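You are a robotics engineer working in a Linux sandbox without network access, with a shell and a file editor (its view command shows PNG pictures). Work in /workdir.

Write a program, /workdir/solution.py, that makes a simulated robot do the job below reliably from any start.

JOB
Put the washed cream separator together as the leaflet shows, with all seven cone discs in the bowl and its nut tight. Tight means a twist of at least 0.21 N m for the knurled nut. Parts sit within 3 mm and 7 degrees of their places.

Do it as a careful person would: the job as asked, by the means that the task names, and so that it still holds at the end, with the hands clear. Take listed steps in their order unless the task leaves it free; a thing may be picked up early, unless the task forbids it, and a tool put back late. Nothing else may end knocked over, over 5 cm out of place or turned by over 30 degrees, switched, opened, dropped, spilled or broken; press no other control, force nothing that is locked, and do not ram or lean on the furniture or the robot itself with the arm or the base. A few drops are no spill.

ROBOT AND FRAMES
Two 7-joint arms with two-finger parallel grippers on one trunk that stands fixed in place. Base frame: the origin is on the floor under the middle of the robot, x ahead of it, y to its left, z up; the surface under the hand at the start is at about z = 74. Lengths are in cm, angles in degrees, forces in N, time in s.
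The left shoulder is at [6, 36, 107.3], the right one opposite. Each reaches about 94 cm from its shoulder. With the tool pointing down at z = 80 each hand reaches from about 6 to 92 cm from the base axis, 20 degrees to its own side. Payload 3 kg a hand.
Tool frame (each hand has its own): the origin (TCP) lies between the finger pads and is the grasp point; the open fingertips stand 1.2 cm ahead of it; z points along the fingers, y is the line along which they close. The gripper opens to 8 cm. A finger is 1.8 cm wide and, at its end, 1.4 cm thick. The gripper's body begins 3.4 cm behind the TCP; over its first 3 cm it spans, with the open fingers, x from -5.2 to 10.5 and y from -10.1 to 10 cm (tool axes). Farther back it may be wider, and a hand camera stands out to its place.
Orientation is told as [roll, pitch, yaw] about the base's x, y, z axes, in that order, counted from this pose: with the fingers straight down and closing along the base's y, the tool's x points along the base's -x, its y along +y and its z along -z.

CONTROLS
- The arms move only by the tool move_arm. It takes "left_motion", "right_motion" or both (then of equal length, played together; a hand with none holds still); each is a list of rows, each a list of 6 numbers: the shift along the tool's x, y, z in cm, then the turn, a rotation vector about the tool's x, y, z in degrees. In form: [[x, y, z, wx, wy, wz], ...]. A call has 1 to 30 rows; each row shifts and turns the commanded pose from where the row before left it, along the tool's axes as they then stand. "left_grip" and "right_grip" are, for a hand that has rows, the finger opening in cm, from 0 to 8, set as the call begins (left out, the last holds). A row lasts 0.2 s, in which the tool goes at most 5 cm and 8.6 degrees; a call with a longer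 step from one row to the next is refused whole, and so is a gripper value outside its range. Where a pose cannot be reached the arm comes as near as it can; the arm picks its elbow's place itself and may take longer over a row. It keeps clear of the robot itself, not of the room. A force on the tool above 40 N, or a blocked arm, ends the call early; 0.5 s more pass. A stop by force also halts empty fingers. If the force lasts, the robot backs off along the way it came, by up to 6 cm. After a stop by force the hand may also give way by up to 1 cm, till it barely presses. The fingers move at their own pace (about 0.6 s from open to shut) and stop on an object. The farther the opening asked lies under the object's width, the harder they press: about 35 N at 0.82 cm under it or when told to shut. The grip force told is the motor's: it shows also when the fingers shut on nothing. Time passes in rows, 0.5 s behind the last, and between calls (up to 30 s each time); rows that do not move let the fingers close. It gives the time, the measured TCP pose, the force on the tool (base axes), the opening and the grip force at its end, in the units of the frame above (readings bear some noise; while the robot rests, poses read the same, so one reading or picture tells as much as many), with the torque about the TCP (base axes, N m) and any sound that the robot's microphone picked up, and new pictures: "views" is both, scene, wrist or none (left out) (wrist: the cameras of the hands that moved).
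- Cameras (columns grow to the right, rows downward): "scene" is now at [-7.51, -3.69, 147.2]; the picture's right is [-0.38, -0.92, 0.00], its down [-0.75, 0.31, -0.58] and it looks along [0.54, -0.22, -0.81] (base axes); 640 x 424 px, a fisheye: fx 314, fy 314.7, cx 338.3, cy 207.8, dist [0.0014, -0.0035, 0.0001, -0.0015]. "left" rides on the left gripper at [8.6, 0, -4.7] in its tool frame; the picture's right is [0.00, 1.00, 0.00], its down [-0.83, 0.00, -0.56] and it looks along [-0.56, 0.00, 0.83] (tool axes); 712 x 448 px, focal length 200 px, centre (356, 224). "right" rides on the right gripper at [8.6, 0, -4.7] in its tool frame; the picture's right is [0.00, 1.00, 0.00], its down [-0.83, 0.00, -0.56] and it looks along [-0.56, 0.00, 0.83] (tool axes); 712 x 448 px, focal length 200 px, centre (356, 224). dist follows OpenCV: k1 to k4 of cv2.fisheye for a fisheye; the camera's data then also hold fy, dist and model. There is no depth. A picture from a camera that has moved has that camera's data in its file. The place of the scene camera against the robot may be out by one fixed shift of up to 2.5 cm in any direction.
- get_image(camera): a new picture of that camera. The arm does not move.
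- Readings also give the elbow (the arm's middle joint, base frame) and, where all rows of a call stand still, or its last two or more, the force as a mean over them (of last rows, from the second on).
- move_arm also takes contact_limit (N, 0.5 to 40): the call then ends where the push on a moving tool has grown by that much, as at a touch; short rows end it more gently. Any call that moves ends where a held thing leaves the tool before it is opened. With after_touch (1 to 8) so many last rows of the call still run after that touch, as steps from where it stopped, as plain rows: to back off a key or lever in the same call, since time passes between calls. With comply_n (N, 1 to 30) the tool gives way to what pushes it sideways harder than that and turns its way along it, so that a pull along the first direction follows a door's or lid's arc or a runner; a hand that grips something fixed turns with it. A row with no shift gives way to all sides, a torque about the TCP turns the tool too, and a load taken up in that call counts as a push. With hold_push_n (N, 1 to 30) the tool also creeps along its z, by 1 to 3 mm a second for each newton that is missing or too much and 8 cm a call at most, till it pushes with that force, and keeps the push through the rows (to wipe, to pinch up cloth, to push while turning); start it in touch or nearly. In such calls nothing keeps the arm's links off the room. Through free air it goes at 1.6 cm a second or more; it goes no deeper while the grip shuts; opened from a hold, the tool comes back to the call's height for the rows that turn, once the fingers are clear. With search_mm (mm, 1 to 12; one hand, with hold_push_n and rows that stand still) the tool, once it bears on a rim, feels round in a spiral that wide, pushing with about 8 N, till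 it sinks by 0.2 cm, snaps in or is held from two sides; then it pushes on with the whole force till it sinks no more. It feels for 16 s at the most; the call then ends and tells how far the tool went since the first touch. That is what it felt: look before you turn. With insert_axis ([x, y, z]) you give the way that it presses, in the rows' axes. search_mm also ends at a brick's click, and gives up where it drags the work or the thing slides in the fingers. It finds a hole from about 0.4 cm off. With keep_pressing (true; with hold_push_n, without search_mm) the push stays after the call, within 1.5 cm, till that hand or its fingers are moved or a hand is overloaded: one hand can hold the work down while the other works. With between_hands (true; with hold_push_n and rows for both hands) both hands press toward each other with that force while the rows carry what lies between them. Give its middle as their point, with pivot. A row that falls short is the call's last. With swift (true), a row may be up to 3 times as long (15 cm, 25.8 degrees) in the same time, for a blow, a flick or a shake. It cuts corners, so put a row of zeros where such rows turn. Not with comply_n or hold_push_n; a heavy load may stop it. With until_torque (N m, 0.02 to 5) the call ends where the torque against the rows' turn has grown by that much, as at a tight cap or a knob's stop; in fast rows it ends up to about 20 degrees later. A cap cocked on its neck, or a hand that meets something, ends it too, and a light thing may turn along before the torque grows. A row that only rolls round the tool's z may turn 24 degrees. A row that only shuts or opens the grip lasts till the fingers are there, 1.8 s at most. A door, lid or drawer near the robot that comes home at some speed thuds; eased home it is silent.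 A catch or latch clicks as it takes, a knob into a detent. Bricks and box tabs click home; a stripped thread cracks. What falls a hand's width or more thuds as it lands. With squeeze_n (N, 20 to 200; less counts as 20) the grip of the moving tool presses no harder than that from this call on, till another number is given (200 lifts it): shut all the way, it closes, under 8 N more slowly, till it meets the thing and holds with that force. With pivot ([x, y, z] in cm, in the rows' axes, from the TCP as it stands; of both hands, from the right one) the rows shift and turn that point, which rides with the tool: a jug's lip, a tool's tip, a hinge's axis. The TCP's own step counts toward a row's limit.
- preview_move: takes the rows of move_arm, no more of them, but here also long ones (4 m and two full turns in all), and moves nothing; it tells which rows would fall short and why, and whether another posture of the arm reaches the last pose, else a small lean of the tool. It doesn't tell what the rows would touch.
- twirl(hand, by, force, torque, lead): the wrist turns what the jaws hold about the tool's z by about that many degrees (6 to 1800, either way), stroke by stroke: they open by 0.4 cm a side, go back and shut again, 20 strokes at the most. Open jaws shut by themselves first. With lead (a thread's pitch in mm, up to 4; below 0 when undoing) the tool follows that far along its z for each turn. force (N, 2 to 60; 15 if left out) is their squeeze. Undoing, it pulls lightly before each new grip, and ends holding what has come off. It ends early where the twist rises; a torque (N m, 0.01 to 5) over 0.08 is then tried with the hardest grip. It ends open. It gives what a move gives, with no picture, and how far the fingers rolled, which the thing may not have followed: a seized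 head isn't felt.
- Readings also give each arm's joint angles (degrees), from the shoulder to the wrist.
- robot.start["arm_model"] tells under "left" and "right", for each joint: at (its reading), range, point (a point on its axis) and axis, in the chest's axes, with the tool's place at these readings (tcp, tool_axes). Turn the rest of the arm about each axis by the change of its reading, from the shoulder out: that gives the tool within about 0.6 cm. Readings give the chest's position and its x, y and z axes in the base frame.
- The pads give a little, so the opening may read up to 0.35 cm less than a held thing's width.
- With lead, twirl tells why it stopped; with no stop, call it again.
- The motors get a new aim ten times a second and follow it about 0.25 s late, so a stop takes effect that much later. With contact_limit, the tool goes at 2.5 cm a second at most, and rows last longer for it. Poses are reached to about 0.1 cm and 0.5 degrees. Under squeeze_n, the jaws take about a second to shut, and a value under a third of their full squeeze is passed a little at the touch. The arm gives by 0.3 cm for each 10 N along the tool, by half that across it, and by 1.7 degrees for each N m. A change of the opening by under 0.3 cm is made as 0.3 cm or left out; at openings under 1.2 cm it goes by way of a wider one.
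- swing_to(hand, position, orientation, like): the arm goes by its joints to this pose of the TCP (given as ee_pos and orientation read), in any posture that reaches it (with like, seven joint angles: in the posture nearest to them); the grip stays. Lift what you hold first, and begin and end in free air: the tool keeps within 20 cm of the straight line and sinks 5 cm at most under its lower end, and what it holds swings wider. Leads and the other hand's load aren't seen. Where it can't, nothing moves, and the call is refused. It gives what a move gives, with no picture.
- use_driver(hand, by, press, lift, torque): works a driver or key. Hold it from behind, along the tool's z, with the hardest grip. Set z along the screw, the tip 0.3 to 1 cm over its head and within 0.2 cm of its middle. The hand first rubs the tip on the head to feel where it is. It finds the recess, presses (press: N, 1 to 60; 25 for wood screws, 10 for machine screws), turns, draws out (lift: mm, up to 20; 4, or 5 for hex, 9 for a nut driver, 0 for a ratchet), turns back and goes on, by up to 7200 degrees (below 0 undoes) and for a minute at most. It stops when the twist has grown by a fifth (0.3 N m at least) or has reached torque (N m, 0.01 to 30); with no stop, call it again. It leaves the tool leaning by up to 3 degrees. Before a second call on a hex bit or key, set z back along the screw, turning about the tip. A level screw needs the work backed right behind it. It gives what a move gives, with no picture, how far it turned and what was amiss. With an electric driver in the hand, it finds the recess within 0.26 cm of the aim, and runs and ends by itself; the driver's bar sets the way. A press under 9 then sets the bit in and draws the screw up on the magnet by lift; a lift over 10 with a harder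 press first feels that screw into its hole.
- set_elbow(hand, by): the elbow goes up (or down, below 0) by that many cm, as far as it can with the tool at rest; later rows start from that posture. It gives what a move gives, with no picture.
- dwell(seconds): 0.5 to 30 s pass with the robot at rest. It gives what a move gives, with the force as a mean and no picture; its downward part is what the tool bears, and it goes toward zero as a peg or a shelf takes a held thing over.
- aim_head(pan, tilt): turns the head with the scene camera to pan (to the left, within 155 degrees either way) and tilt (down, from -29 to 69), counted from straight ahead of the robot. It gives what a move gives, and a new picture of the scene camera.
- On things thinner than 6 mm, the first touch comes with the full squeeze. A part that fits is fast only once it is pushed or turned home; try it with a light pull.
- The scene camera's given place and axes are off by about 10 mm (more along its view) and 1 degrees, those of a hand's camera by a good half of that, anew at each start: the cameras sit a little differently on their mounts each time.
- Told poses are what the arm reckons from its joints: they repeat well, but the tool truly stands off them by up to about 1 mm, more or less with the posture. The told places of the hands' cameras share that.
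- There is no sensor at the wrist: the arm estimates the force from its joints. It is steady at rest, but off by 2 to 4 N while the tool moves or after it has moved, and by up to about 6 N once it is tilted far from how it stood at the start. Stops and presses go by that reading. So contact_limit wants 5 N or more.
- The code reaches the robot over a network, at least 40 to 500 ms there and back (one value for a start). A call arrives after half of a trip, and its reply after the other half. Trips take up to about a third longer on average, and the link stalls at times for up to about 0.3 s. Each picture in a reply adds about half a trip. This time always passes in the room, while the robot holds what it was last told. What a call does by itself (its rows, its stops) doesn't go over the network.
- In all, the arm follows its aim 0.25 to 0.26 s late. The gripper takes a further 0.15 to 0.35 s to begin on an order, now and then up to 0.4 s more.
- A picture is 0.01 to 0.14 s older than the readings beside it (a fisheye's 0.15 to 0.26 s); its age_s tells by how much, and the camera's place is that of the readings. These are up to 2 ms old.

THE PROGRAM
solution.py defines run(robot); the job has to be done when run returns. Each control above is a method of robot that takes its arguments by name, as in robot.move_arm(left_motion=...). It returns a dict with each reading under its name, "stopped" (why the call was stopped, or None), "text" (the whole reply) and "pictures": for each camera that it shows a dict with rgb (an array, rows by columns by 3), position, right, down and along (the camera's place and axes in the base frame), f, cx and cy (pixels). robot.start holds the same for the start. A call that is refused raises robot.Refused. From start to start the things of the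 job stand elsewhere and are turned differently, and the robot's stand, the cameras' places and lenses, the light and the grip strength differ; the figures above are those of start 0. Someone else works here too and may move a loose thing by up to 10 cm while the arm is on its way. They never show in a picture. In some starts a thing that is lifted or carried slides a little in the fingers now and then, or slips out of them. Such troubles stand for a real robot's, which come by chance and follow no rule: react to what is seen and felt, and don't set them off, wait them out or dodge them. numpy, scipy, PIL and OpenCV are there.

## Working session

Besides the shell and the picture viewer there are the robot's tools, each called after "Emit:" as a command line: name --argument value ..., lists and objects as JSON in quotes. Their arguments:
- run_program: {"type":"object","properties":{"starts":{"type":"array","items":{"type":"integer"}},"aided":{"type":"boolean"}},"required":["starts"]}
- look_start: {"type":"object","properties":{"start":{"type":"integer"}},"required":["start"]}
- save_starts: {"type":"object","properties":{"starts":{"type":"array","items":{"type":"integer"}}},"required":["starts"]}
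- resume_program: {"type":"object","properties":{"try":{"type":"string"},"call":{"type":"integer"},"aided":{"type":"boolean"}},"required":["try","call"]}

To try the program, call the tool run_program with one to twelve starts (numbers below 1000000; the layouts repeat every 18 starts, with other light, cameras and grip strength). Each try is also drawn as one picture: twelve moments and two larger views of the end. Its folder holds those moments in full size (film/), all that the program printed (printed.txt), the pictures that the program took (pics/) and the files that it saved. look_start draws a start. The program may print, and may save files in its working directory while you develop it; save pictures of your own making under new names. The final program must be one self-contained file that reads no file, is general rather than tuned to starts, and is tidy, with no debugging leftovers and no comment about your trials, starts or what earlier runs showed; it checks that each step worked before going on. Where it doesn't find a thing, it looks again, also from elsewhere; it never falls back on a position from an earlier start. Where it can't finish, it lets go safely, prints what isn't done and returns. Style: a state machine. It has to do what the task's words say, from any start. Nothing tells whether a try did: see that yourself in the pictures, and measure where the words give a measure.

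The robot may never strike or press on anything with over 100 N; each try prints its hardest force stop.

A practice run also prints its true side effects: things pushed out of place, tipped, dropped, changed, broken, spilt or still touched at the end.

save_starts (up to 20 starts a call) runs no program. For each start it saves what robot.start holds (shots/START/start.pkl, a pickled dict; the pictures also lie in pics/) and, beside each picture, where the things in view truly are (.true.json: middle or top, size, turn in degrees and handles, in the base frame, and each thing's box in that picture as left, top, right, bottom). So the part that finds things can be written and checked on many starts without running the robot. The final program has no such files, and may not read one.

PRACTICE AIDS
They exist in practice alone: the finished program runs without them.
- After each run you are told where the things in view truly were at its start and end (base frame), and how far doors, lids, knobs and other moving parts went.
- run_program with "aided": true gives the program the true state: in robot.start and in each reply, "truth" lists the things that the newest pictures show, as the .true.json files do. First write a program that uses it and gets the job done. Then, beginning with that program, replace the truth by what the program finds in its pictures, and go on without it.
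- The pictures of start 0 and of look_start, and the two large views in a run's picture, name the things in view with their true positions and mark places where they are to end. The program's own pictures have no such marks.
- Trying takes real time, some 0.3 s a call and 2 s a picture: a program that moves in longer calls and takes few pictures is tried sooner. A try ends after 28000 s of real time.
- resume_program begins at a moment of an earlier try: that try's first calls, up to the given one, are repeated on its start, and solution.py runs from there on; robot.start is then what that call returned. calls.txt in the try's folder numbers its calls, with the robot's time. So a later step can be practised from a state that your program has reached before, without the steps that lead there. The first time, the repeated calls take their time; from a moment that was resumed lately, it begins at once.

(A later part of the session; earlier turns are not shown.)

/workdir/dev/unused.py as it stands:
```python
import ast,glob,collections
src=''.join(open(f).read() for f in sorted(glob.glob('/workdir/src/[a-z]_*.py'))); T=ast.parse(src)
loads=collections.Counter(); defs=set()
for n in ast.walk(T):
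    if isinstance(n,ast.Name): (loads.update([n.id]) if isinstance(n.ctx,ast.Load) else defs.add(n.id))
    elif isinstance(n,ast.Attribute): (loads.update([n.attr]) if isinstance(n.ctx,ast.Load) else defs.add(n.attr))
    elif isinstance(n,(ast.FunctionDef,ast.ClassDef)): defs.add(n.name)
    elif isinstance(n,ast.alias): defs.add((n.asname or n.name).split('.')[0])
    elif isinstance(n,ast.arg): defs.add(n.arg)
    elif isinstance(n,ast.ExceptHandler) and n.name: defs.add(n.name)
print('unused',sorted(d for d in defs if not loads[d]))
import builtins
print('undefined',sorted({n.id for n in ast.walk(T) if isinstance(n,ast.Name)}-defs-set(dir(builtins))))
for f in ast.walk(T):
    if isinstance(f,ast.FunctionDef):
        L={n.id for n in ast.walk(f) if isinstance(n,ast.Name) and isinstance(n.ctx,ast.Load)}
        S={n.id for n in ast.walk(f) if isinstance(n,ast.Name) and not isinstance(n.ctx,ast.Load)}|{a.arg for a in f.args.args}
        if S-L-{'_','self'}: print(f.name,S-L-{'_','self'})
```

```bash
cd /workdir && cat src/a_*.py && cat src/g_*.py
```

```text
"""Put the cream separator together with two arms and their hand cameras.

The parts are bodies of revolution.  They are found by matching their outlines with the
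edges and colours in the hand cameras' pictures, and the same fit calibrates the cameras.
A state machine takes each part through looking, gripping, measuring it in the fingers,
seating it by touch and checking it by sight.  Lengths are in cm, angles in degrees.
"""
import contextlib
import copy
import itertools
from collections import namedtuple

import cv2
import numpy as np
from scipy.spatial import cKDTree
from scipy.spatial.transform import Rotation

cv2.setNumThreads(1)

# ---------------------------------------------------------------------------- geometry

TABLE = 74.0
UP = np.array([0.0, 0.0, 1.0])
FINGERS_DOWN = np.diag([-1.0, 1.0, -1.0])
HANDS = ("left", "right")
SIDE = {"left": 1.0, "right": -1.0}
OTHER = {"left": "right", "right": "left"}


def turn(vector):
    """Rotation matrix of a rotation vector."""
    return Rotation.from_rotvec(np.array(vector, float), degrees=True).as_matrix()


def turn_vector(matrix):
    """Rotation vector of a rotation matrix."""
    return Rotation.from_matrix(matrix).as_rotvec(degrees=True)


def spin(yaw):
    """Rotation matrix (or matrices) about z."""
    return turn(np.multiply.outer(yaw, UP))


def heading(yaw):
    """Level unit vector (or vectors) of a yaw angle."""
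    angle = np.radians(yaw)
    return np.stack([np.cos(angle), np.sin(angle), 0 * angle], -1)


def bearing(vector):
    """Yaw angle of a vector (or vectors)."""
    return np.degrees(np.arctan2(vector[..., 1], vector[..., 0]))


def wrap(angle, period=360.0):
    return (angle + period / 2) % period - period / 2


def length(vector):
    return np.linalg.norm(vector, axis=-1)


def unit(vector):
    return vector / np.maximum(length(vector), 1e-9)[..., None]


def lean(axis):
    """Rotation vector of the shortest turn from straight up to a unit axis."""
    across = np.cross(UP, axis) + [1e-8, 0, 0]
    return unit(across) * np.degrees(np.arctan2(length(across), axis[..., 2]))[..., None]


def tilted(tilts):
    """Rotation matrices that lean by each of the tilts, to all sides."""
    return [turn(tilt * heading(yaw)) for tilt in tilts
            for yaw in np.linspace(0, 360, 1 + int(22 * np.sin(np.radians(tilt))), endpoint=False)]


def lattice(*axes):
    """All combinations of the values along each axis, one to a row."""
    return np.stack(np.meshgrid(*axes, indexing="ij"), -1).reshape(-1, len(axes)).astype(float)


def span(half, step):
    """Evenly spaced values on both sides of zero."""
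    count = int(round(half / step))
    return np.arange(-count, count + 1) * step


class Pose:
    """A rigid motion; a @ b chains two of them, and pose(points) moves points."""

    def __init__(self, p=(0, 0, 0), R=np.eye(3)):
        self.p = np.array(p, float)
        self.R = np.array(R, float)

    def __matmul__(self, other):
        return Pose(self(other.p), self.R @ other.R)

    def __call__(self, points):
        return np.asarray(points) @ self.R.T + self.p

    def local(self, points):
        return (np.asarray(points) - self.p) @ self.R

    def inverse(self):
        return Pose(-self.p @ self.R, self.R.T)

    def shifted(self, shift):
        return Pose(self.p + shift, self.R)

    def at_height(self, z):
        return Pose([self.p[0], self.p[1], z], self.R)

    def is_near(self, other, distance, angle):
        return (length(self.p - other.p) < distance
                and length(turn_vector(self.R.T @ other.R)) < angle)

    @property
    def tilt(self):
        return float(length(lean(self.R[:, 2])))

    @property
    def yaw(self):
        return float(bearing(turn(-lean(self.R[:, 2])) @ self.R[:, 0]))


# ---------------------------------------------------------------------------- the job

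NAMES = {"base": "bowl base", "ring": "rubber ring", "disc": "cone disc", "neck": "necked disc",
         "hood": "bowl hood", "nut": "knurled nut", "milk": "milk spout", "cream": "cream spout",
         "chamber": "float chamber", "float": "float", "vat": "milk vat", "stopper": "stopper",
         "stopped vat": "milk vat with its stopper"}
# How far above its seat a part begins to go onto what carries it.
ENTRY = {"base": 1.5, "milk": 0.7, "cream": 0.7, "chamber": 0.7, "float": 0.4, "vat": 0.7,
         "stopper": 1.55, "stopped vat": 0.7}
NUT_THREAD, NUT_LEAD_MM, NUT_TORQUE = 0.85, 1.5, 0.21
STOPPER_FORCE = 24.0
# A spout whose channel moves farther than this while the float is hidden has been jolted.
JOLT = 0.14
# Level shifts, in the tool's axes, by which a part feels for its seat.
DABS = sorted(lattice(span(0.26, 0.13), span(0.14, 0.14), [0]), key=lambda shift: abs(shift).sum())
SHAKE = [[x, 0, z, 0, 0, 0] for x, z in ((0, 0), (0, 0), (0.3, -0.6), (-0.6, 0), (0.3, 0.6))]
MOST_ATTEMPTS, MOST_REBUILDS = 12, 2


class GiveUp(Exception):
    """The job can't go on."""


def is_seated(thing, seat):
    """Whether a thing is seen at a seat, well within what the job allows."""
    miss = thing.pose.p - seat.p
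    turned = abs(wrap(thing.pose.yaw - seat.yaw)) if thing.kind in SPOUT_YAW else 0
    sure = 1.6 * SEEN if thing.kind == "ring" else SEEN
    return (thing.score > sure and abs(miss[2]) < 0.25 and max(thing.pose.tilt, turned) < 4.5
            and length(miss[:2]) < (0.22 if thing.kind == "float" else 0.4))


class Job:
    """The state machine: each state is a method that returns the next one."""

    def __init__(self, robot):
        self.scene = Scene()
        self.arms = Arms(robot, self.scene)
        self.hand = HANDS[0]
        self.part = self.plan = self.hold = None
        self.holding = self.nut_tight = self.sees_vat = False
        self.tried, self.set_aside, self.looked_again, self.open_views = [], [], [], []
        self.shifts, self.rebuilds = [0, 0], 0

    @property
    def step(self):
        return len(self.scene.stack)

    @property
    def seat(self):
        return self.scene.seat(self.step)

    @property
    def tool(self):
        return self.arms.tool(self.hand)

    def run(self):
        state = self.survey
        try:
            while state:
                state = state()
        except (GiveUp, self.arms.robot.Refused) as reason:
            self.give_up(reason)

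    # ------------------------------------------------------------------ finding everything

    def survey(self):
        """State: look over the table, calibrate the cameras by the drive and find everything."""
        arms, scene = self.arms, self.scene
        views = [arms.view(hand, arms.reading) for hand in HANDS]
        for tour in TOURS:
            views += arms.look_over_table(*tour)
            if not scene.drive and scene.find_drive(views):
                views += self.look_round_drive(views)
            if scene.drive and scene.find_parts(views):
                for _ in range(2):
                    scene.calibrate(views)
                scene.find_furniture(views)
                return self.choose
        raise GiveUp("not found: " + ", ".join(NAMES[kind] for kind in scene.missing()))

    def look_round_drive(self, views):
        """Views of the drive from all sides, which tell how the cameras sit on the hands."""
        arms, scene, close = self.arms, self.scene, []
        for hand in HANDS:
            for yaw in np.array([50, -30, -110, -190]) * SIDE[hand]:
                close += arms.look_at(hand, scene.drive.pose(5 * UP), [23], yaw)
        for own in by_camera(views + close):
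            scene.drive = Thing("drive", find_mount(own, scene.drive))
            adjust(own, [scene.drive], (4, 3, 2), offsets=[own[0].mount, scene.drive.offset])
        scene.calibrate(views + close)
        return close

    # ------------------------------------------------------------------ taking a part

    def choose(self):
        """State: choose the part to move next, and how."""
        complete = self.step == len(self.scene.steps)
        if complete or self.tried and self.scene.kinds[self.step] == "stopper":
            if self.is_jolted():
                return self.rebuild
            if complete:
                return self.finish
        for self.part in self.scene.uncovered():
            if not self.part.score:
                self.relocate()
        for self.part, self.plan in self.options():
            if self.reachable(self.plan):
                self.count_attempt(self.plan.hand, self.plan.pick)
                return self.approach
        self.part = (self.scene.uncovered()[-1:] or self.loose_parts(self.step))[0]
        if (self.step, self.part.kind) in self.looked_again:
            raise GiveUp(f"there is no way to take the {NAMES[self.part.kind]}")
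        self.looked_again.append((self.step, self.part.kind))
        return self.find

    def count_attempt(self, hand, pose):
        self.hand = hand
        self.tried.append(pose)
        if len(self.tried) > MOST_ATTEMPTS:
            raise GiveUp(f"the {NAMES[self.part.kind]} would not go into its place")

    def options(self):
        """Parts with their plans: first those that are in the way or would be shut in."""
        scene = self.scene
        for part in scene.uncovered()[-1:]:
            if self.step_of(part) > self.step:
                plans = sorted(Planner(scene, part).detours(self.step_of(part)), key=self.cost_of)
                yield from ((part, plan) for plan in plans)
                return
        for step in range(self.step + 1, len(scene.steps)):
            for part in self.loose_parts(step):
                beside = length(part.pose.p - scene.drive.pose.p) < 24
                if beside and part.kind not in (*RACK_HEIGHT, *self.set_aside):
                    self.set_aside.append(part.kind)
                    planner = Planner(scene, part)
                    if planner.cost_at_step(step, part.pose) > AWKWARD:
                        yield from ((part, plan) for plan in planner.detours(step)[:6])
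        parts = self.loose_parts(self.step)
        parts = [part for part in parts if scene.on_stack(part.pose)] or parts
        direct = [(part, plan) for part in parts
                  for plan in Planner(scene, part).transfers(self.seat)]
        direct.sort(key=lambda option: self.cost_of(option[1]))
        yield from (option for option in direct[:8] if self.cost_of(option[1]) < 1.5 * AWKWARD)
        for part in parts:
            plans = sorted(Planner(scene, part).detours(self.step), key=self.cost_of)
            yield from ((part, plan) for plan in plans)
        fallen = [part for part in parts if part.pose.tilt > FALLEN]
        yield from ((part, plan) for part in fallen for plan in Planner(scene, part).turnovers())
        yield from direct
        yield from ((part, plan) for part in fallen for plan in Planner(scene, part).relays())

    def cost_of(self, plan):
        """A plan's cost: less for the hand at work, more for a grip that has been tried."""
        tried = sum(3 * plan.pick.is_near(pose, 1.5, 6) + 2.5 * plan.pick.is_near(pose, 1.2, 181)
                    for pose in self.tried)
        return plan.cost - 2 * (plan.hand == self.hand) + tried

    def step_of(self, part):
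        return self.scene.kinds.index(part.kind, self.step)

    def loose_parts(self, step):
        return [part for part in self.scene.loose if part.kind == self.scene.kinds[step]]

    def reachable(self, plan):
        arms, hand = self.arms, plan.hand
        arms.park(OTHER[hand])
        path = arms.route(hand, arms.tool(hand), plan.pick.shifted(8 * UP)) + [plan.pick] * 2
        path += arms.route(hand, plan.pick, plan.place, self.part)
        return arms.reaches(hand, path)

    def approach(self):
        """State: go over the part and see whether it and its neighbours still lie there."""
        arms, scene, plan = self.arms, self.scene, self.plan
        if not arms.travel(self.hand, plan.pick.shifted(8 * UP), grip=plan.grip.before):
            return self.choose
        views = [arms.view(self.hand)]
        if self.part.kind == "base" or self.part.pose.tilt > 3:
            arms.feel(self.hand, plan.pick.shifted(5 * UP) @ Pose([0, 1.5, 0]))
            views.append(arms.view(self.hand))
        found = refit(views, self.part, 0.9, scene.others(self.part))
        shifted = scene.on_stack(found.pose) and length(found.pose.p - self.part.pose.p) > 0.4
        if found.score < SEEN or shifted and found.kind == "float":
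            return self.find
        self.replace_part(found)
        gone = scene.vanished(views[0], scene.loose)
        if gone and len(self.tried) < MOST_ATTEMPTS / 3:
            self.part = gone[0]
            return self.find
        return self.grasp

    def replace_part(self, part):
        self.scene.loose[self.scene.loose.index(self.part)] = part
        self.part = part

    def grasp(self):
        """State: go down round the part and grip it; beside a flat one, down to the table."""
        arms, hand, grip, part = self.arms, self.hand, self.plan.grip, self.part
        pick = part.pose @ self.plan.hold
        back = unit(UP - pick.R[2, 1] * pick.R[:, 1])
        blocked = max(0, self.scene.ground(pick.p) - lowest_tip(pick, grip.before))
        arms.feel(hand, pick.shifted((3 + blocked) * back))
        if blocked:
            arms.feel(hand, pick.shifted((0.4 + blocked) * back))
            short = arms.feel(hand, pick.shifted((blocked - 0.4) * back), 5, step=0.1) - 0.4
        else:
            short = arms.feel(hand, pick)
            if short > 0.25:
                short = arms.feel(hand, pick)
        if short < 0.45:
            squeeze = 25 if part.kind in ("disc", "neck", "float") else 200
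            arms.fingers(hand, 2.6 if grip.style == "inside" else 0, squeeze_n=squeeze)
            self.hold = part.pose.inverse() @ self.tool
            if self.scene.on_stack(part.pose) and self.feels_part():
                arms.rise(hand, 2)
            self.holding = self.feels_part()
            if self.holding:
                return self.carry
            arms.fingers(hand, grip.before)
        arms.rise(hand, 8)
        return self.choose if len(self.tried) < 2 else self.find

    def feels_part(self):
        """Whether the opening fits the part; a thin wall feels much like nothing at all."""
        return abs(self.arms.opening(self.hand) - self.plan.grip.width) < 0.4

    # ------------------------------------------------------------------ putting it in place

    def goal(self):
        """Where the part in hand has to end, turned as it hangs now unless it is a spout."""
        goal = self.seat if self.scene.on_stack(self.plan.goal) else self.plan.goal
        if self.part.kind in SPOUT_YAW:
            return goal
        return goal @ Pose(R=spin((goal.inverse() @ self.plan.place @ self.hold.inverse()).yaw))

    def held_pose(self):
        return self.tool @ self.hold.inverse()

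    def foot(self):
        return self.held_pose().p[2]

    def carry(self):
        """State: bring the part over its place and measure how it sits in the fingers."""
< truncated lines 372-469 >
...hold)
            for force in forces:
                arms.feel(hand, aim.shifted(-depth * UP) @ self.hold, force, step=0.15)
                if self.foot() < aim.p[2] + height:
                    return True
        return False

    def push_stopper(self):
        """If the stopper is seen in the outlet, push it home; tells whether it has sunk in."""
        held = self.measure_hold()
        miss = self.held_pose().p - self.seat.p
        if not (held and self.sees_vat and length(miss[:2]) < 0.6 and miss[2] < 1.4):
            return False
        self.arms.bear_down(self.hand, miss[2], STOPPER_FORCE)
        return self.foot() < self.seat.p[2] + 1.05

    def turn_onto_spindle(self):
        """Turn the bowl base under a light push until its square socket drops on."""
        arms, hand = self.arms, self.hand
        for change in [6] * 8 + [-6] * 16:
            tool, axis = self.tool, Pose(self.held_pose().p)
            path = [axis @ Pose(R=spin(change * share)) @ axis.inverse() @ tool
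                    for share in (1 / 3, 2 / 3, 1, 1)]
            arms.follow(hand, path, hold_push_n=6, insert_axis=(-tool.R[2]).tolist())
            if self.foot() < self.seat.p[2] + 0.8:
                arms.feel(hand, self.tool.shifted(-1.2 * UP), 9, step=0.2)
                break
        return self.foot() < self.seat.p[2] + 0.3

    def let_go(self):
        """Work the fingers until their opening shows them free, and lift the hand clear."""
        arms, hand, grip = self.arms, self.hand, self.plan.grip
        opening = grip.after
        if grip.style == "inside":
            opening = 3.2 if self.scene.on_stack(self.tool) and self.shed_ring() else 1.3
        for _ in range(3):
            if abs(arms.fingers(hand, opening) - opening) < 0.25 and not arms.reading["stopped"]:
                break
        self.holding = False
        arms.rise(hand, 6, grip=opening)

    def shed_ring(self):
        """Shake the ring off beside the post, else go above the post; tells whether it is off."""
        for rows in ([STILL] * 3, SHAKE, SHAKE):
            self.arms.send(self.hand, rows, self.plan.grip.after)
            if self.arms.fingers(self.hand, 3.2) > 2.95:
                return True
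        self.arms.go(self.hand, self.tool.at_height(POST_TOP + 1.6), step=1)
        return False

    def release(self):
        """State: open the fingers and lift the hand clear."""
        self.replace_part(Thing(self.part.kind, self.goal()))
        self.let_go()
        if self.scene.on_stack(self.plan.goal):
            return self.check
        return self.choose if self.plan.goal.tilt < 3 else self.find

    def views_of(self, thing):
        """Ever more views of a thing on the stack: from where the hand is, then from two sides."""
        arms, views = self.arms, []
        for yaw in (None, 20, -100):
            for view in ([arms.view(self.hand)] if yaw is None else
                         arms.look_at(self.hand, thing.middle, [19, 23], yaw * SIDE[self.hand])):
                self.scene.register(view)
                views.append(view)
                yield views

    def look_at_seat(self, seat):
        """The part as it is seen at a seat; if in doubt, from other sides too."""
        expected = found = Thing(self.part.kind, seat)
        for views in self.views_of(expected):
            found = refit_seated(views, expected, self.scene.others(self.part))
            if is_seated(found, seat):
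                break
        return found

    def check(self):
        """State: see whether the part sits in its place."""
        found = self.look_at_seat(self.seat)
        if not is_seated(found, self.seat):
            return self.find
        self.replace_part(found)
        return self.tighten if found.kind == "nut" else self.accept

    def accept(self):
        """State: count the part as one of the stack."""
        kind, seat = self.part.kind, self.seat
        if kind in CASINGS:
            seat = Pose(self.part.pose.at_height(seat.p[2]).p, seat.R)
        self.scene.loose.remove(self.part)
        self.scene.stack.append(Thing(kind, seat.shifted(-NUT_THREAD * (kind == "nut") * UP)))
        self.tried = []
        if kind == "float":
            self.open_views = self.front_views()
        return self.inspect

    def inspect(self):
        """State: see that the later parts haven't turned the spouts."""
        casings = [thing for thing in self.scene.stack if thing.kind in CASINGS]
        if len(casings) < 2:
            return self.choose
        for views in self.views_of(casings[-1]):
            turns = [spout_turn(views, casings[i], casings[i + 1:]) for i in range(2)]
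            if all(abs(angle) < 5 for angle in turns):
                break
        for spout, angle in zip(casings, turns):
            if abs(angle) >= 5:
                self.part, seat = spout, spout.pose
                spout.pose = seat @ Pose(R=spin(angle))
                self.turn_spout(seat)
                spout.pose = seat
                return self.inspect
        return self.choose

    def turn_spout(self, seat):
        """Turn a spout of the stack back to its seat, by the end of its channel."""
        start = self.part.pose
        grip = GRIPS[self.part.kind][0]._replace(radius=9.7, depth=0.2, width=1.9)
        plans = Planner(self.scene, self.part, [grip]).transfers(seat)
        yaws = wrap(seat.yaw - start.yaw) * np.linspace(0, 1, 25)
        if not self.guide(plans, [start @ Pose(R=spin(yaw)) for yaw in yaws]):
            raise GiveUp(f"the {NAMES[self.part.kind]} is turned out of its place")

    def guide(self, plans, poses):
        """Lead the part through poses in a loose grip; tells whether any plan was in reach."""
        arms = self.arms
        plan = next(filter(self.reachable, sorted(plans, key=self.cost_of)), None)
        if not plan:
            return False
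        self.count_attempt(plan.hand, plan.pick)
        arms.travel(plan.hand, plan.pick @ Pose(-6 * UP), grip=plan.grip.before)
        if arms.feel(plan.hand, plan.pick) < 0.45:
            arms.fingers(plan.hand, plan.grip.width)
            arms.follow(plan.hand, [pose @ plan.hold for pose in poses], contact_limit=8)
            arms.fingers(plan.hand, plan.grip.after)
        arms.go(plan.hand, self.tool @ Pose(-6 * UP), step=2)
        return True

    # ------------------------------------------------------------------ the nut

    def tighten(self):
        """State: screw the nut down until the wrist feels the torque, and see that it is down."""
        arms, home = self.arms, self.seat.shifted(-NUT_THREAD * UP)
        self.replace_part(Thing("nut", self.seat))
        for self.plan in Planner(self.scene, self.part).transfers(self.seat, [0]):
            if self.reachable(self.plan):
                break
        self.count_attempt(self.plan.hand, self.plan.pick)
        arms.travel(self.hand, self.plan.pick.shifted(3 * UP), grip=self.plan.grip.before)
        arms.feel(self.hand, self.plan.pick.shifted(2 * UP))
        self.nut_tight = any(self.screw(home, rounds) for rounds in (3, 1))
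        arms.rise(self.hand, 6)
        if not is_seated(self.look_at_seat(home), home):
            return self.find
        return self.accept if self.nut_tight or len(self.tried) > 2 else self.tighten

    def screw(self, home, rounds):
        """Run the nut down, then turn it with the hardest grip; tells whether it was felt tight."""
        arms, hand, tight = self.arms, self.hand, False
        while rounds and not tight:
            arms.feel(hand, Pose(home.p + 1.9 * UP, attitude(yaw_of(self.tool))))
            tight = arms.twirl(hand, by=850, force=35, torque=1.5 * NUT_TORQUE, lead=NUT_LEAD_MM)
            rounds -= 1
        for _ in range(4):
            arms.rise(hand, 2)
            arms.turn_to(hand, Pose(home.p + 3.5 * UP, self.plan.pick.R))
            arms.feel(hand, Pose(home.p + 1.5 * UP, self.plan.pick.R))
            if arms.try_twist(hand, 2 * NUT_TORQUE, self.plan.grip) > 1.1 * NUT_TORQUE or tight:
                return True
        return False

    # ------------------------------------------------------------------ when things go wrong

    def put_down(self):
        """State: choose a free spot for the part in hand, so as to take it afresh."""
        arms, hand = self.arms, self.hand
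        self.count_attempt(hand, self.plan.pick)
        for plan in Planner(self.scene, self.part).set_downs(self.plan, self.hold):
            if arms.reaches(hand, arms.route(hand, self.tool, plan.place, self.part)):
                self.plan = plan
                return self.carry
        raise GiveUp(f"there is no free spot for the {NAMES[self.part.kind]}")

    def lost(self):
        """State: the part has left the fingers."""
        self.let_go()
        return self.find

    def find(self):
        """State: look for a part that is not where it was believed to be."""
        self.relocate()
        return self.judge

    def relocate(self):
        """Search for the part: at its seat if it was there, nearby, and then everywhere."""
        arms, scene, kind = self.arms, self.scene, self.part.kind
        scene.loose.remove(self.part)
        spot = self.part.pose.at_height(TABLE + 2).p
        seated = Thing(kind, scene.seat(self.step_of(self.part)))
        hints = [seated.middle] if scene.on_stack(self.part.pose) else []
        nearby = self.views_round(kind, (hints + [spot])[0], [30, 36])
        for tour in (None, *TOURS):
            views = nearby + (arms.look_over_table(*tour) if tour else [])
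            area = scene.table_area() if tour else [(x - 18, x + 18) for x in spot[:2]]
            for middle in itertools.chain(hints, scene.sightings(views, kind, area)):
                close = self.views_round(kind, middle, [20, 24, 30])
                close = nearest_views(close + views, middle, 3)
                self.part = fit_anyhow(close, kind, middle, scene.things)
                if len(close) > 1 and self.part.score > 1.25 * SEEN and not scene.knows(self.part):
                    scene.loose.append(self.part)
                    return
        raise GiveUp(f"the {NAMES[kind]} is not to be found")

    def views_round(self, kind, middle, distances):
        """Views round a point, by ways that are clear of a part that may stand there."""
        self.scene.loose.append(Thing(kind, Pose(middle - SHAPES[kind].height / 2 * UP)))
        views = self.arms.look_round(middle, distances)
        self.scene.loose.pop()
        return views

    def judge(self):
        """State: decide what to do with a part that has been found again."""
        part = self.part
        if part.kind != self.scene.kinds[self.step]:
            return self.choose
        if is_seated(part, self.seat):
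            return self.tighten if part.kind == "nut" else self.accept
        aside, above = length((part.pose.p - self.seat.p)[:2]), part.pose.p[2] - self.seat.p[2]
        if part.kind == "nut" and aside < 0.4 and above < 0:
            return self.tighten
        if part.kind in THREADED and aside < 2 and part.pose.tilt < 50:
            return self.recentre if part.kind == "ring" and aside > 0.5 else self.press
        if self.scene.stands_in_vat(part):
            askew = self.is_jolted() or aside > 0.4 or len(self.tried) > 3
            return self.rebuild if askew else self.press
        return self.choose

    def recentre(self):
        """State: lift a ring that hangs askew on the base's cone, and let it drop on the axis."""
        lifted = self.part.pose.shifted(1.1 * UP)
        inward = (self.seat.p - self.part.middle) * [1, 1, 0]
        poses = [lifted.shifted(share * inward) for share in np.linspace(0, 1, 8)]
        plans = Planner(self.scene, self.part, [RING_PINCH]).shifts(poses[-1])
        return self.check if self.guide(plans, poses) else self.press

    def press(self):
        """State: with shut fingers, press down a part that has stuck above its seat."""
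        arms, stopper = self.arms, self.part.kind == "stopper"
        for hand, pose in Planner(self.scene, self.part).presses():
            arms.park(OTHER[hand])
            if arms.reaches(hand, arms.route(hand, arms.tool(hand), pose)):
                self.count_attempt(hand, pose)
                depth = self.part.pose.p[2] - self.seat.p[2] + 1.3
                arms.travel(hand, pose.shifted(5 * UP), grip=0)
                arms.feel(hand, pose.shifted(0.7 * UP))
                arms.feel(hand, pose.shifted(-depth * UP), 32 if stopper else 8, step=0.15)
                arms.rise(hand, 8, grip=5)
                return self.check
        return self.choose

    # ------------------------------------------------------------------ the end

    def front_views(self):
        """A view of the casings, from the same place each time, as a list of one or none."""
        drive = self.scene.drive.pose
        hands = sorted(HANDS, key=lambda hand: length(drive.p - shoulder(hand)))
        looks = (self.arms.look_at(hand, drive(14 * UP), [26], drive.yaw) for hand in hands)
        return next(filter(None, looks), [])

    def is_jolted(self):
        """Whether the spouts have moved since the float was last in sight."""
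        spouts = [thing for thing in self.scene.stack if thing.kind in SPOUT_YAW]
        cases = itertools.product(self.open_views, self.front_views(), spouts)
        self.shifts = [spout_shift(*case) for case in cases] or [0, 0]
        return max(self.shifts) > JOLT

    def rebuild(self):
        """State: count the top of a jolted stack as loose, so that it is put on afresh."""
        if self.rebuilds == MOST_REBUILDS:
            raise GiveUp("the top of the stack keeps being jolted out of its place")
        print("The stack has been jolted; its top is put on afresh.")
        self.rebuilds += 1
        self.tried = []
        self.scene.unstack(self.scene.kinds.index("milk" if self.shifts[0] > 0.3 else "cream"))
        return self.choose

    def finish(self):
        """State: take both hands away."""
        self.arms.park_both()
        if self.step == len(self.scene.steps):
            nut = "and its nut is tight" if self.nut_tight else "but its nut was not felt tight"
            print(f"The separator is put together, {nut}.")

    def give_up(self, reason):
        """Put back what is in the hand, take the hands away and tell what is left to do."""
        with contextlib.suppress(self.arms.robot.Refused):
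            if self.holding:
                self.arms.travel(self.hand, self.plan.pick.shifted(4 * UP), self.part)
                self.arms.feel(self.hand, self.tool.at_height(TABLE))
                self.let_go()
            if self.scene.drive:
                self.finish()
        left = ", ".join(NAMES[kind] for kind in self.scene.kinds[self.step:])
        print(f"Stopped: {reason}. Not done: {left}.")


def run(robot):
    Job(robot).run()
```

```bash
cd /workdir && sed -n 238,345p src/g_job.py
```

```text
    def foot(self):
        return self.held_pose().p[2]

    def carry(self):
        """State: bring the part over its place and measure how it sits in the fingers."""
        top = self.plan.goal.p[2] + (2 if self.part.kind == "stopper" else 1)
        if self.scene.on_stack(self.plan.goal):
            top = max([TABLE + 7.5] + [t.pose.p[2] + t.shape.height for t in self.scene.stack])
        for _ in range(3):
            over = self.goal().at_height(top + 1.5) @ self.hold
            arrived = self.arms.travel(self.hand, over, self.part)
            if not self.measure_hold():
                return self.lost
            if arrived:
                return self.lower if self.scene.on_stack(self.plan.goal) else self.set_by
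        return self.put_down

    def measure_hold(self):
        """Measure the part in the fingers, against the stack; tells whether it is there."""
        arms, scene, tool = self.arms, self.scene, self.tool
        self.replace_part(Thing(self.part.kind, self.held_pose()))
        if self.plan.tips:
            return self.feels_part()
        view = arms.view(self.hand)
        if scene.on_stack(self.part.pose):
            scene.register(view)
            if self.part.kind == "stopper":
                self.sees_vat = scene.refit_top(view)
        held = refit_held([view], self.part, tool, scene.others(self.part))
        felt = self.feels_part() and arms.opening(self.hand) > 0.06
        if held.score > (SEEN / 2 if felt else SEEN) and self.feels_part():
            self.hold = held.pose.inverse() @ tool
            self.replace_part(held)
            return True
        return felt

    def set_by(self):
        """State: lower the part onto a spot beside the stack."""
        arms, hand, goal = self.arms, self.hand, self.goal()
        arms.go(hand, goal.at_height(self.foot()) @ self.hold, step=1)
        if self.plan.goal is not self.scene.holder or not self.dab(DABS, 0.6):
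            arms.feel(hand, goal.shifted(-0.4 * UP) @ self.hold, step=0.3)
        if self.plan.tips:
            self.tip_over()
        elif self.part.kind == "stopped vat":
            arms.bear_down(hand, 0.2, STOPPER_FORCE)
        return self.release

    def tip_over(self):
        """Press the part's edge on the table and swing it over that edge, between the pads."""
        tool, pose = self.tool, self.held_pose()
        edge = self.part.shape.lowest(pose)
        axis = -np.sign(tool.R[:, 1] @ lean(pose.R[:, 2])) * tool.R[:, 1]
        ahead, path = self.plan.grip.depth * UP, []
        for angle in np.linspace(0, pose.tilt - 40, 25):
            pinch = edge + turn(angle * axis) @ (tool(ahead) - edge) - 0.18 * UP
            path.append(Pose(pinch, turn(-angle / 3 * axis) @ tool.R) @ Pose(-ahead))
        self.arms.follow(self.hand, path, contact_limit=22)

    def lower(self):
        """State: lower the part into its place, by touch; measure again if it won't go in."""
        for _ in range(3):
            done = self.set_on() if self.part.kind in ENTRY else self.thread_on()
            if done or not self.feels_part():
                return self.release
            self.arms.rise(self.hand, 1.5)
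            if not self.measure_hold():
                return self.lost
        return self.put_down

    def thread_on(self):
        """Lower a part of the bowl over the post, as far as the hand can follow it."""
        arms, hand, kind = self.arms, self.hand, self.part.kind
        arms.feel(hand, self.goal().at_height(POST_TOP + 0.6) @ self.hold)
        end = release_pose(kind, self.goal().shifted(-0.5 * UP), self.hold)
        arms.feel(hand, end @ self.hold, step=0.2 if kind == "nut" else 0.5)
        return self.foot() < max(self.seat.p[2], end.p[2]) + (0.2 if kind == "nut" else 0.3)

    def set_on(self):
        """Lower a part to just over its seat, measure it once more and set it home."""
        arms, hand, kind = self.arms, self.hand, self.part.kind
        if self.foot() > self.seat.p[2] + ENTRY[kind] + 2.5:
            arms.go(hand, self.goal().at_height(self.foot()) @ self.hold, step=1)
            arms.feel(hand, self.goal().shifted((ENTRY[kind] + 1.2) * UP) @ self.hold)
            if not self.measure_hold():
                return False
        if kind == "stopper":
            return self.sees_vat and self.dab(DABS, 1.3) and self.push_stopper()
        if kind == "base":
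            return self.dab(NO_SHIFT, 0.3) or self.turn_onto_spindle()
        if kind == "float":
            return self.dab(DABS[:7], 0.3, depth=-0.12)
        return self.dab(DABS[:7], 0.25, forces=(6, 10))

    def dab(self, shifts, height, forces=(6,), depth=0.4):
        """Touch down at spots round the goal; tells whether the part sank to a height over it."""
        arms, hand = self.arms, self.hand
        for shift in shifts @ spin(yaw_of(self.tool)).T:
            aim = self.goal().shifted(shift)
            above = aim.shifted((ENTRY[self.part.kind] + 0.4) * UP)
            if self.foot() < above.p[2]:
                arms.rise(hand, above.p[2] - self.foot())
            arms.feel(hand, above @ self.hold)
            for force in forces:
                arms.feel(hand, aim.shifted(-depth * UP) @ self.hold, force, step=0.15)
                if self.foot() < aim.p[2] + height:
                    return True
```

```bash
cd /workdir && cat src/f_arms.py; ls runs | tail -30; python3 dev/unused.py; awk 'length>100' src/*.py
```

```text
# ---------------------------------------------------------------------------- the arms

STILL = [0.0] * 6
# An arm that presses down springs away from its shoulder by this share of its give.
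SPRING_LEAN = 0.14
# Tours of the cameras over the table: the near and the far line, and a shift to the left.
TOURS = ((44, 62, 0), (52, 58, -10), (38, 55, 6))


def yaw_of(tool):
    return Pose(R=tool.R @ FINGERS_DOWN).yaw


def between(start, end, yaw_change=0.0, step=4.0):
    """Poses that lead from one pose to another: straight, turning about the vertical."""
    (yaw0, tilt0), (yaw1, tilt1) = ((yaw_of(pose), lean(-pose.R[:, 2])) for pose in (start, end))
    yaw = yaw_change + wrap(yaw1 - yaw0 - yaw_change)
    count = int(max(length(end.p - start.p) / step, (abs(yaw) + length(tilt1 - tilt0)) / 8)) + 1
    return [Pose(start.p + share * (end.p - start.p),
                 attitude(yaw0 + share * yaw, tilt0 + share * (tilt1 - tilt0)))
            for share in np.arange(1, count + 1) / count]


def rows_of(poses):
    steps = [a.inverse() @ b for a, b in zip(poses, poses[1:])]
    return [[*map(float, step.p), *map(float, turn_vector(step.R))] for step in steps]


class Arms:
    """The robot's controls, in terms of poses in the base frame."""

    def __init__(self, robot, scene):
        self.robot, self.scene, self.reading = robot, scene, robot.start
        self.mounts = {hand: Offset([0.8] * 3 + [0.5] * 3) for hand in HANDS}
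        self.side_steps = itertools.cycle((-20, 0, 20))

    def tool(self, hand):
        angles = Rotation.from_euler("xyz", self.reading[hand + "_orientation"], degrees=True)
        return Pose(self.reading[hand + "_ee_pos"], angles.as_matrix() @ FINGERS_DOWN)

    def opening(self, hand):
        return self.reading[hand + "_gripper_width"]

    def view(self, hand, reply=None):
        reply = reply or self.robot.get_image(camera=hand)
        return View(reply["pictures"][hand], self.mounts[hand], self.opening(hand))

    def send(self, hand, rows, grip=None, **options):
        """Play rows on one hand; tells why they were stopped, if they were."""
        if grip is not None:
            options[hand + "_grip"] = float(grip)
        for first in range(0, len(rows), 30):
            options[hand + "_motion"] = rows[first:first + 30]
            self.reading = self.robot.move_arm(**options)
            if self.reading["stopped"]:
                break
        return self.reading["stopped"]

    def follow(self, hand, path, **options):
        return self.send(hand, rows_of([self.tool(hand)] + path), **options)

    def go(self, hand, pose, step=4.0, **options):
        return self.follow(hand, between(self.tool(hand), pose, step=step), **options)

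    def rise(self, hand, height, **options):
        return self.go(hand, self.tool(hand).shifted(height * UP), step=2.0, **options)

    def feel(self, hand, pose, force=7.0, step=0.5):
        """Go to a pose until something is touched; tells how far from it the tool ended."""
        self.go(hand, pose, step, contact_limit=force)
        return length(self.tool(hand).p - pose.p)

    def bear_down(self, hand, depth, force):
        """Push down in one stroke, slowly from just beyond a depth on, until a force is felt."""
        start = self.tool(hand)
        inward = SPRING_LEAN * unit((shoulder(hand) - start.p) * [1, 1, 0])
        drops = np.r_[np.linspace(0, depth + 0.7, 5)[1:], depth + np.arange(0.9, 3, 0.2)]
        self.follow(hand, [start.shifted((drop - min(drop / 2, depth)) * inward - drop * UP)
                           for drop in drops], contact_limit=force)

    def fingers(self, hand, opening, **options):
        self.send(hand, [STILL], opening, **options)
        return self.opening(hand)

    def twirl(self, hand, **options):
        """Turn what is between the fingers; tells whether the torque was reached."""
        self.reading = self.robot.twirl(hand=hand, **options)
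        return "torque asked" in (self.reading["stopped"] or "")

    def twist(self, hand):
        return self.reading[hand + "_wrist_torque"][2]

    def try_twist(self, hand, torque, grip):
        """Grip and turn clockwise in small steps, up to a torque; gives the most that was felt."""
        gripped = abs(self.fingers(hand, 0, squeeze_n=200) - grip.width) < 0.4
        twists = [self.twist(hand)]
        while gripped and len(twists) < 10 and twists[-1] - twists[0] < torque:
            self.send(hand, [[0, 0, 0, 0, 0, 1.2]] * 4)
            twists.append(self.twist(hand))
        self.fingers(hand, grip.after)
        return max(twists) - max(twists[0], self.twist(hand))

    def yaw_change(self, hand, start, end):
        """About how far to turn between two poses so that the wrist keeps within its range."""
        ends = np.array([start.p, end.p])
        roll = posture(hand, ends, np.array([start.R, end.R])).roll
        if length(start.p - self.tool(hand).p) < 0.01:
            roll[0] = SIDE[hand] * self.reading[hand + "_joint angles"][6]
        return np.diff(roll + bearing(ends - shoulder(hand)))[0]

    def turn_to(self, hand, pose):
        tool = self.tool(hand)
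        self.follow(hand, between(tool, pose, self.yaw_change(hand, tool, pose)))

    def route(self, hand, start, end, load=None):
        """A path that rises only as far as the hand and its load need to clear everything."""
        yaw_change = self.yaw_change(hand, start, end)
        balls = [BODY_BALLS, finger_balls(self.opening(hand))]
        if load:
            balls.append(balls_of(Thing(load.kind, start.inverse() @ load.pose)))
        else:
            balls += [finger_balls(2), finger_balls(8)]
        columns = self.scene.columns(self.scene.others(load))
        columns = [row for row in columns if row[-1] < WALL_TOP]
        for height in min(start.p[2], end.p[2]) + np.arange(40):
            above = [pose.at_height(max(height, pose.p[2])) for pose in (start, end)]
            dense = above[:1] + between(*above, yaw_change, step=1.5)
            p, R = np.array([pose.p for pose in dense]), np.array([pose.R for pose in dense])
            swept = np.hstack([carried(np.vstack(balls), p, R), posture(hand, p, R).balls])
            if min(clearance(swept, columns).min(), over_table(swept).min()) > 1.3 or height > 116:
                break
        step = 3.0 if load else 4.5
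        return (between(start, above[0], step=2.5) + between(*above, yaw_change, step)
                + above[1:] + between(above[1], end, step=2.5))

    def reaches(self, hand, path):
        """Whether the robot itself expects to follow a path."""
        rows = rows_of([self.tool(hand)] + [path[i] for i in thin_out(path, 30)])
        try:
            reply = self.robot.preview_move(**{hand + "_motion": rows})
        except self.robot.Refused:
            return False
        return "every row is in reach" in reply["text"]

    def travel(self, hand, pose, load=None, grip=None):
        """Go to a pose by a clear route; tells whether the tool got there."""
        stopped = self.follow(hand, self.route(hand, self.tool(hand), pose, load), grip=grip)
        return not stopped and self.tool(hand).is_near(pose, 1.5, 4)

    def park(self, hand):
        """Take a hand out of the other's way, keeping it off the wall."""
        y = np.clip(self.scene.drive.pose.p[1] + 48, 32, 46) if hand == "left" else -46
        rest = Pose([32, y, 108], attitude(0))
        if length(self.tool(hand).p - rest.p) > 3:
            self.travel(hand, rest)

    def park_both(self):
        for hand in sorted(HANDS, key=lambda hand: -self.tool(hand).p[0]):
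            self.park(hand)

    def look_at(self, hand, target, distances, yaw):
        """A view of a target from about a yaw, as a list of one or, if out of reach, none."""
        self.park(OTHER[hand])
        for pose in viewpoints(self.scene, hand, target, distances, yaw + span(30, 15)):
            if self.reaches(hand, self.route(hand, self.tool(hand), pose)):
                self.travel(hand, pose, grip=8)
                return [self.view(hand)]
        return []

    def look_round(self, target, distances):
        """Views of a target from three sides, which are not those of the time before."""
        views, yaws = [], np.array([75, 0, -75, -150]) + next(self.side_steps)
        for hand in sorted(HANDS, key=lambda hand: length(target - shoulder(hand))):
            for yaw in yaws * SIDE[hand] + bearing(target - shoulder(hand)):
                if len(views) < 3:
                    views += self.look_at(hand, target, distances, yaw)
        return views

    def look_over_table(self, near, far, shift):
        """Views of the whole table."""
        if self.scene.drive:
            self.park_both()
        return [view for x, pitch, y in ((near, 20, 28), (near, 20, 4), (far, 3, 4), (far, 3, 28))
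                for view in self.look_with_both(x, (y + shift, y + shift - 50), pitch, 108)]

    def look_with_both(self, x, ys, pitch, height):
        """Views from both cameras, side by side high over the table."""
        R, rows = attitude(0, [0, pitch, 0]), {}
        for hand, y in zip(HANDS, ys):
            tool = self.tool(hand)
            rows[hand] = rows_of([tool] + between(tool, Pose([x, y, height] - R @ LENS.p, R)))
        count = max(map(len, rows.values())) + 1
        self.reading = self.robot.move_arm(views="wrist", **{
            hand + "_motion": (rows[hand] + [STILL] * count)[:count] for hand in HANDS})
        return [self.view(hand, self.reading) for hand in HANDS]


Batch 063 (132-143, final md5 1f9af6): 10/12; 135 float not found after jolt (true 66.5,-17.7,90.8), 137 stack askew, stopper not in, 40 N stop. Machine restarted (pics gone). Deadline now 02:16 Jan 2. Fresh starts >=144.
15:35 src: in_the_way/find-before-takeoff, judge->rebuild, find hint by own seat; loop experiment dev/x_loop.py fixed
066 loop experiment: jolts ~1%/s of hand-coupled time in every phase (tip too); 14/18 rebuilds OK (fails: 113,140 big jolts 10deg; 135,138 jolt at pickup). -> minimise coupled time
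065_start132
065_start135
065_start136
065_start137
065_start138
065_start140
065_start142
065_start15
066_start113
066_start116
066_start125
066_start132
066_start135
066_start136
066_start137
066_start138
066_start140
066_start142
066_start15
067_start114
067_start126
067_start128
067_start131
067_start133
067_start134
067_start135
067_start138
067_start139
067_start143
067_start15
unused ['_', '__call__', '__init__', '__matmul__']
undefined []
```

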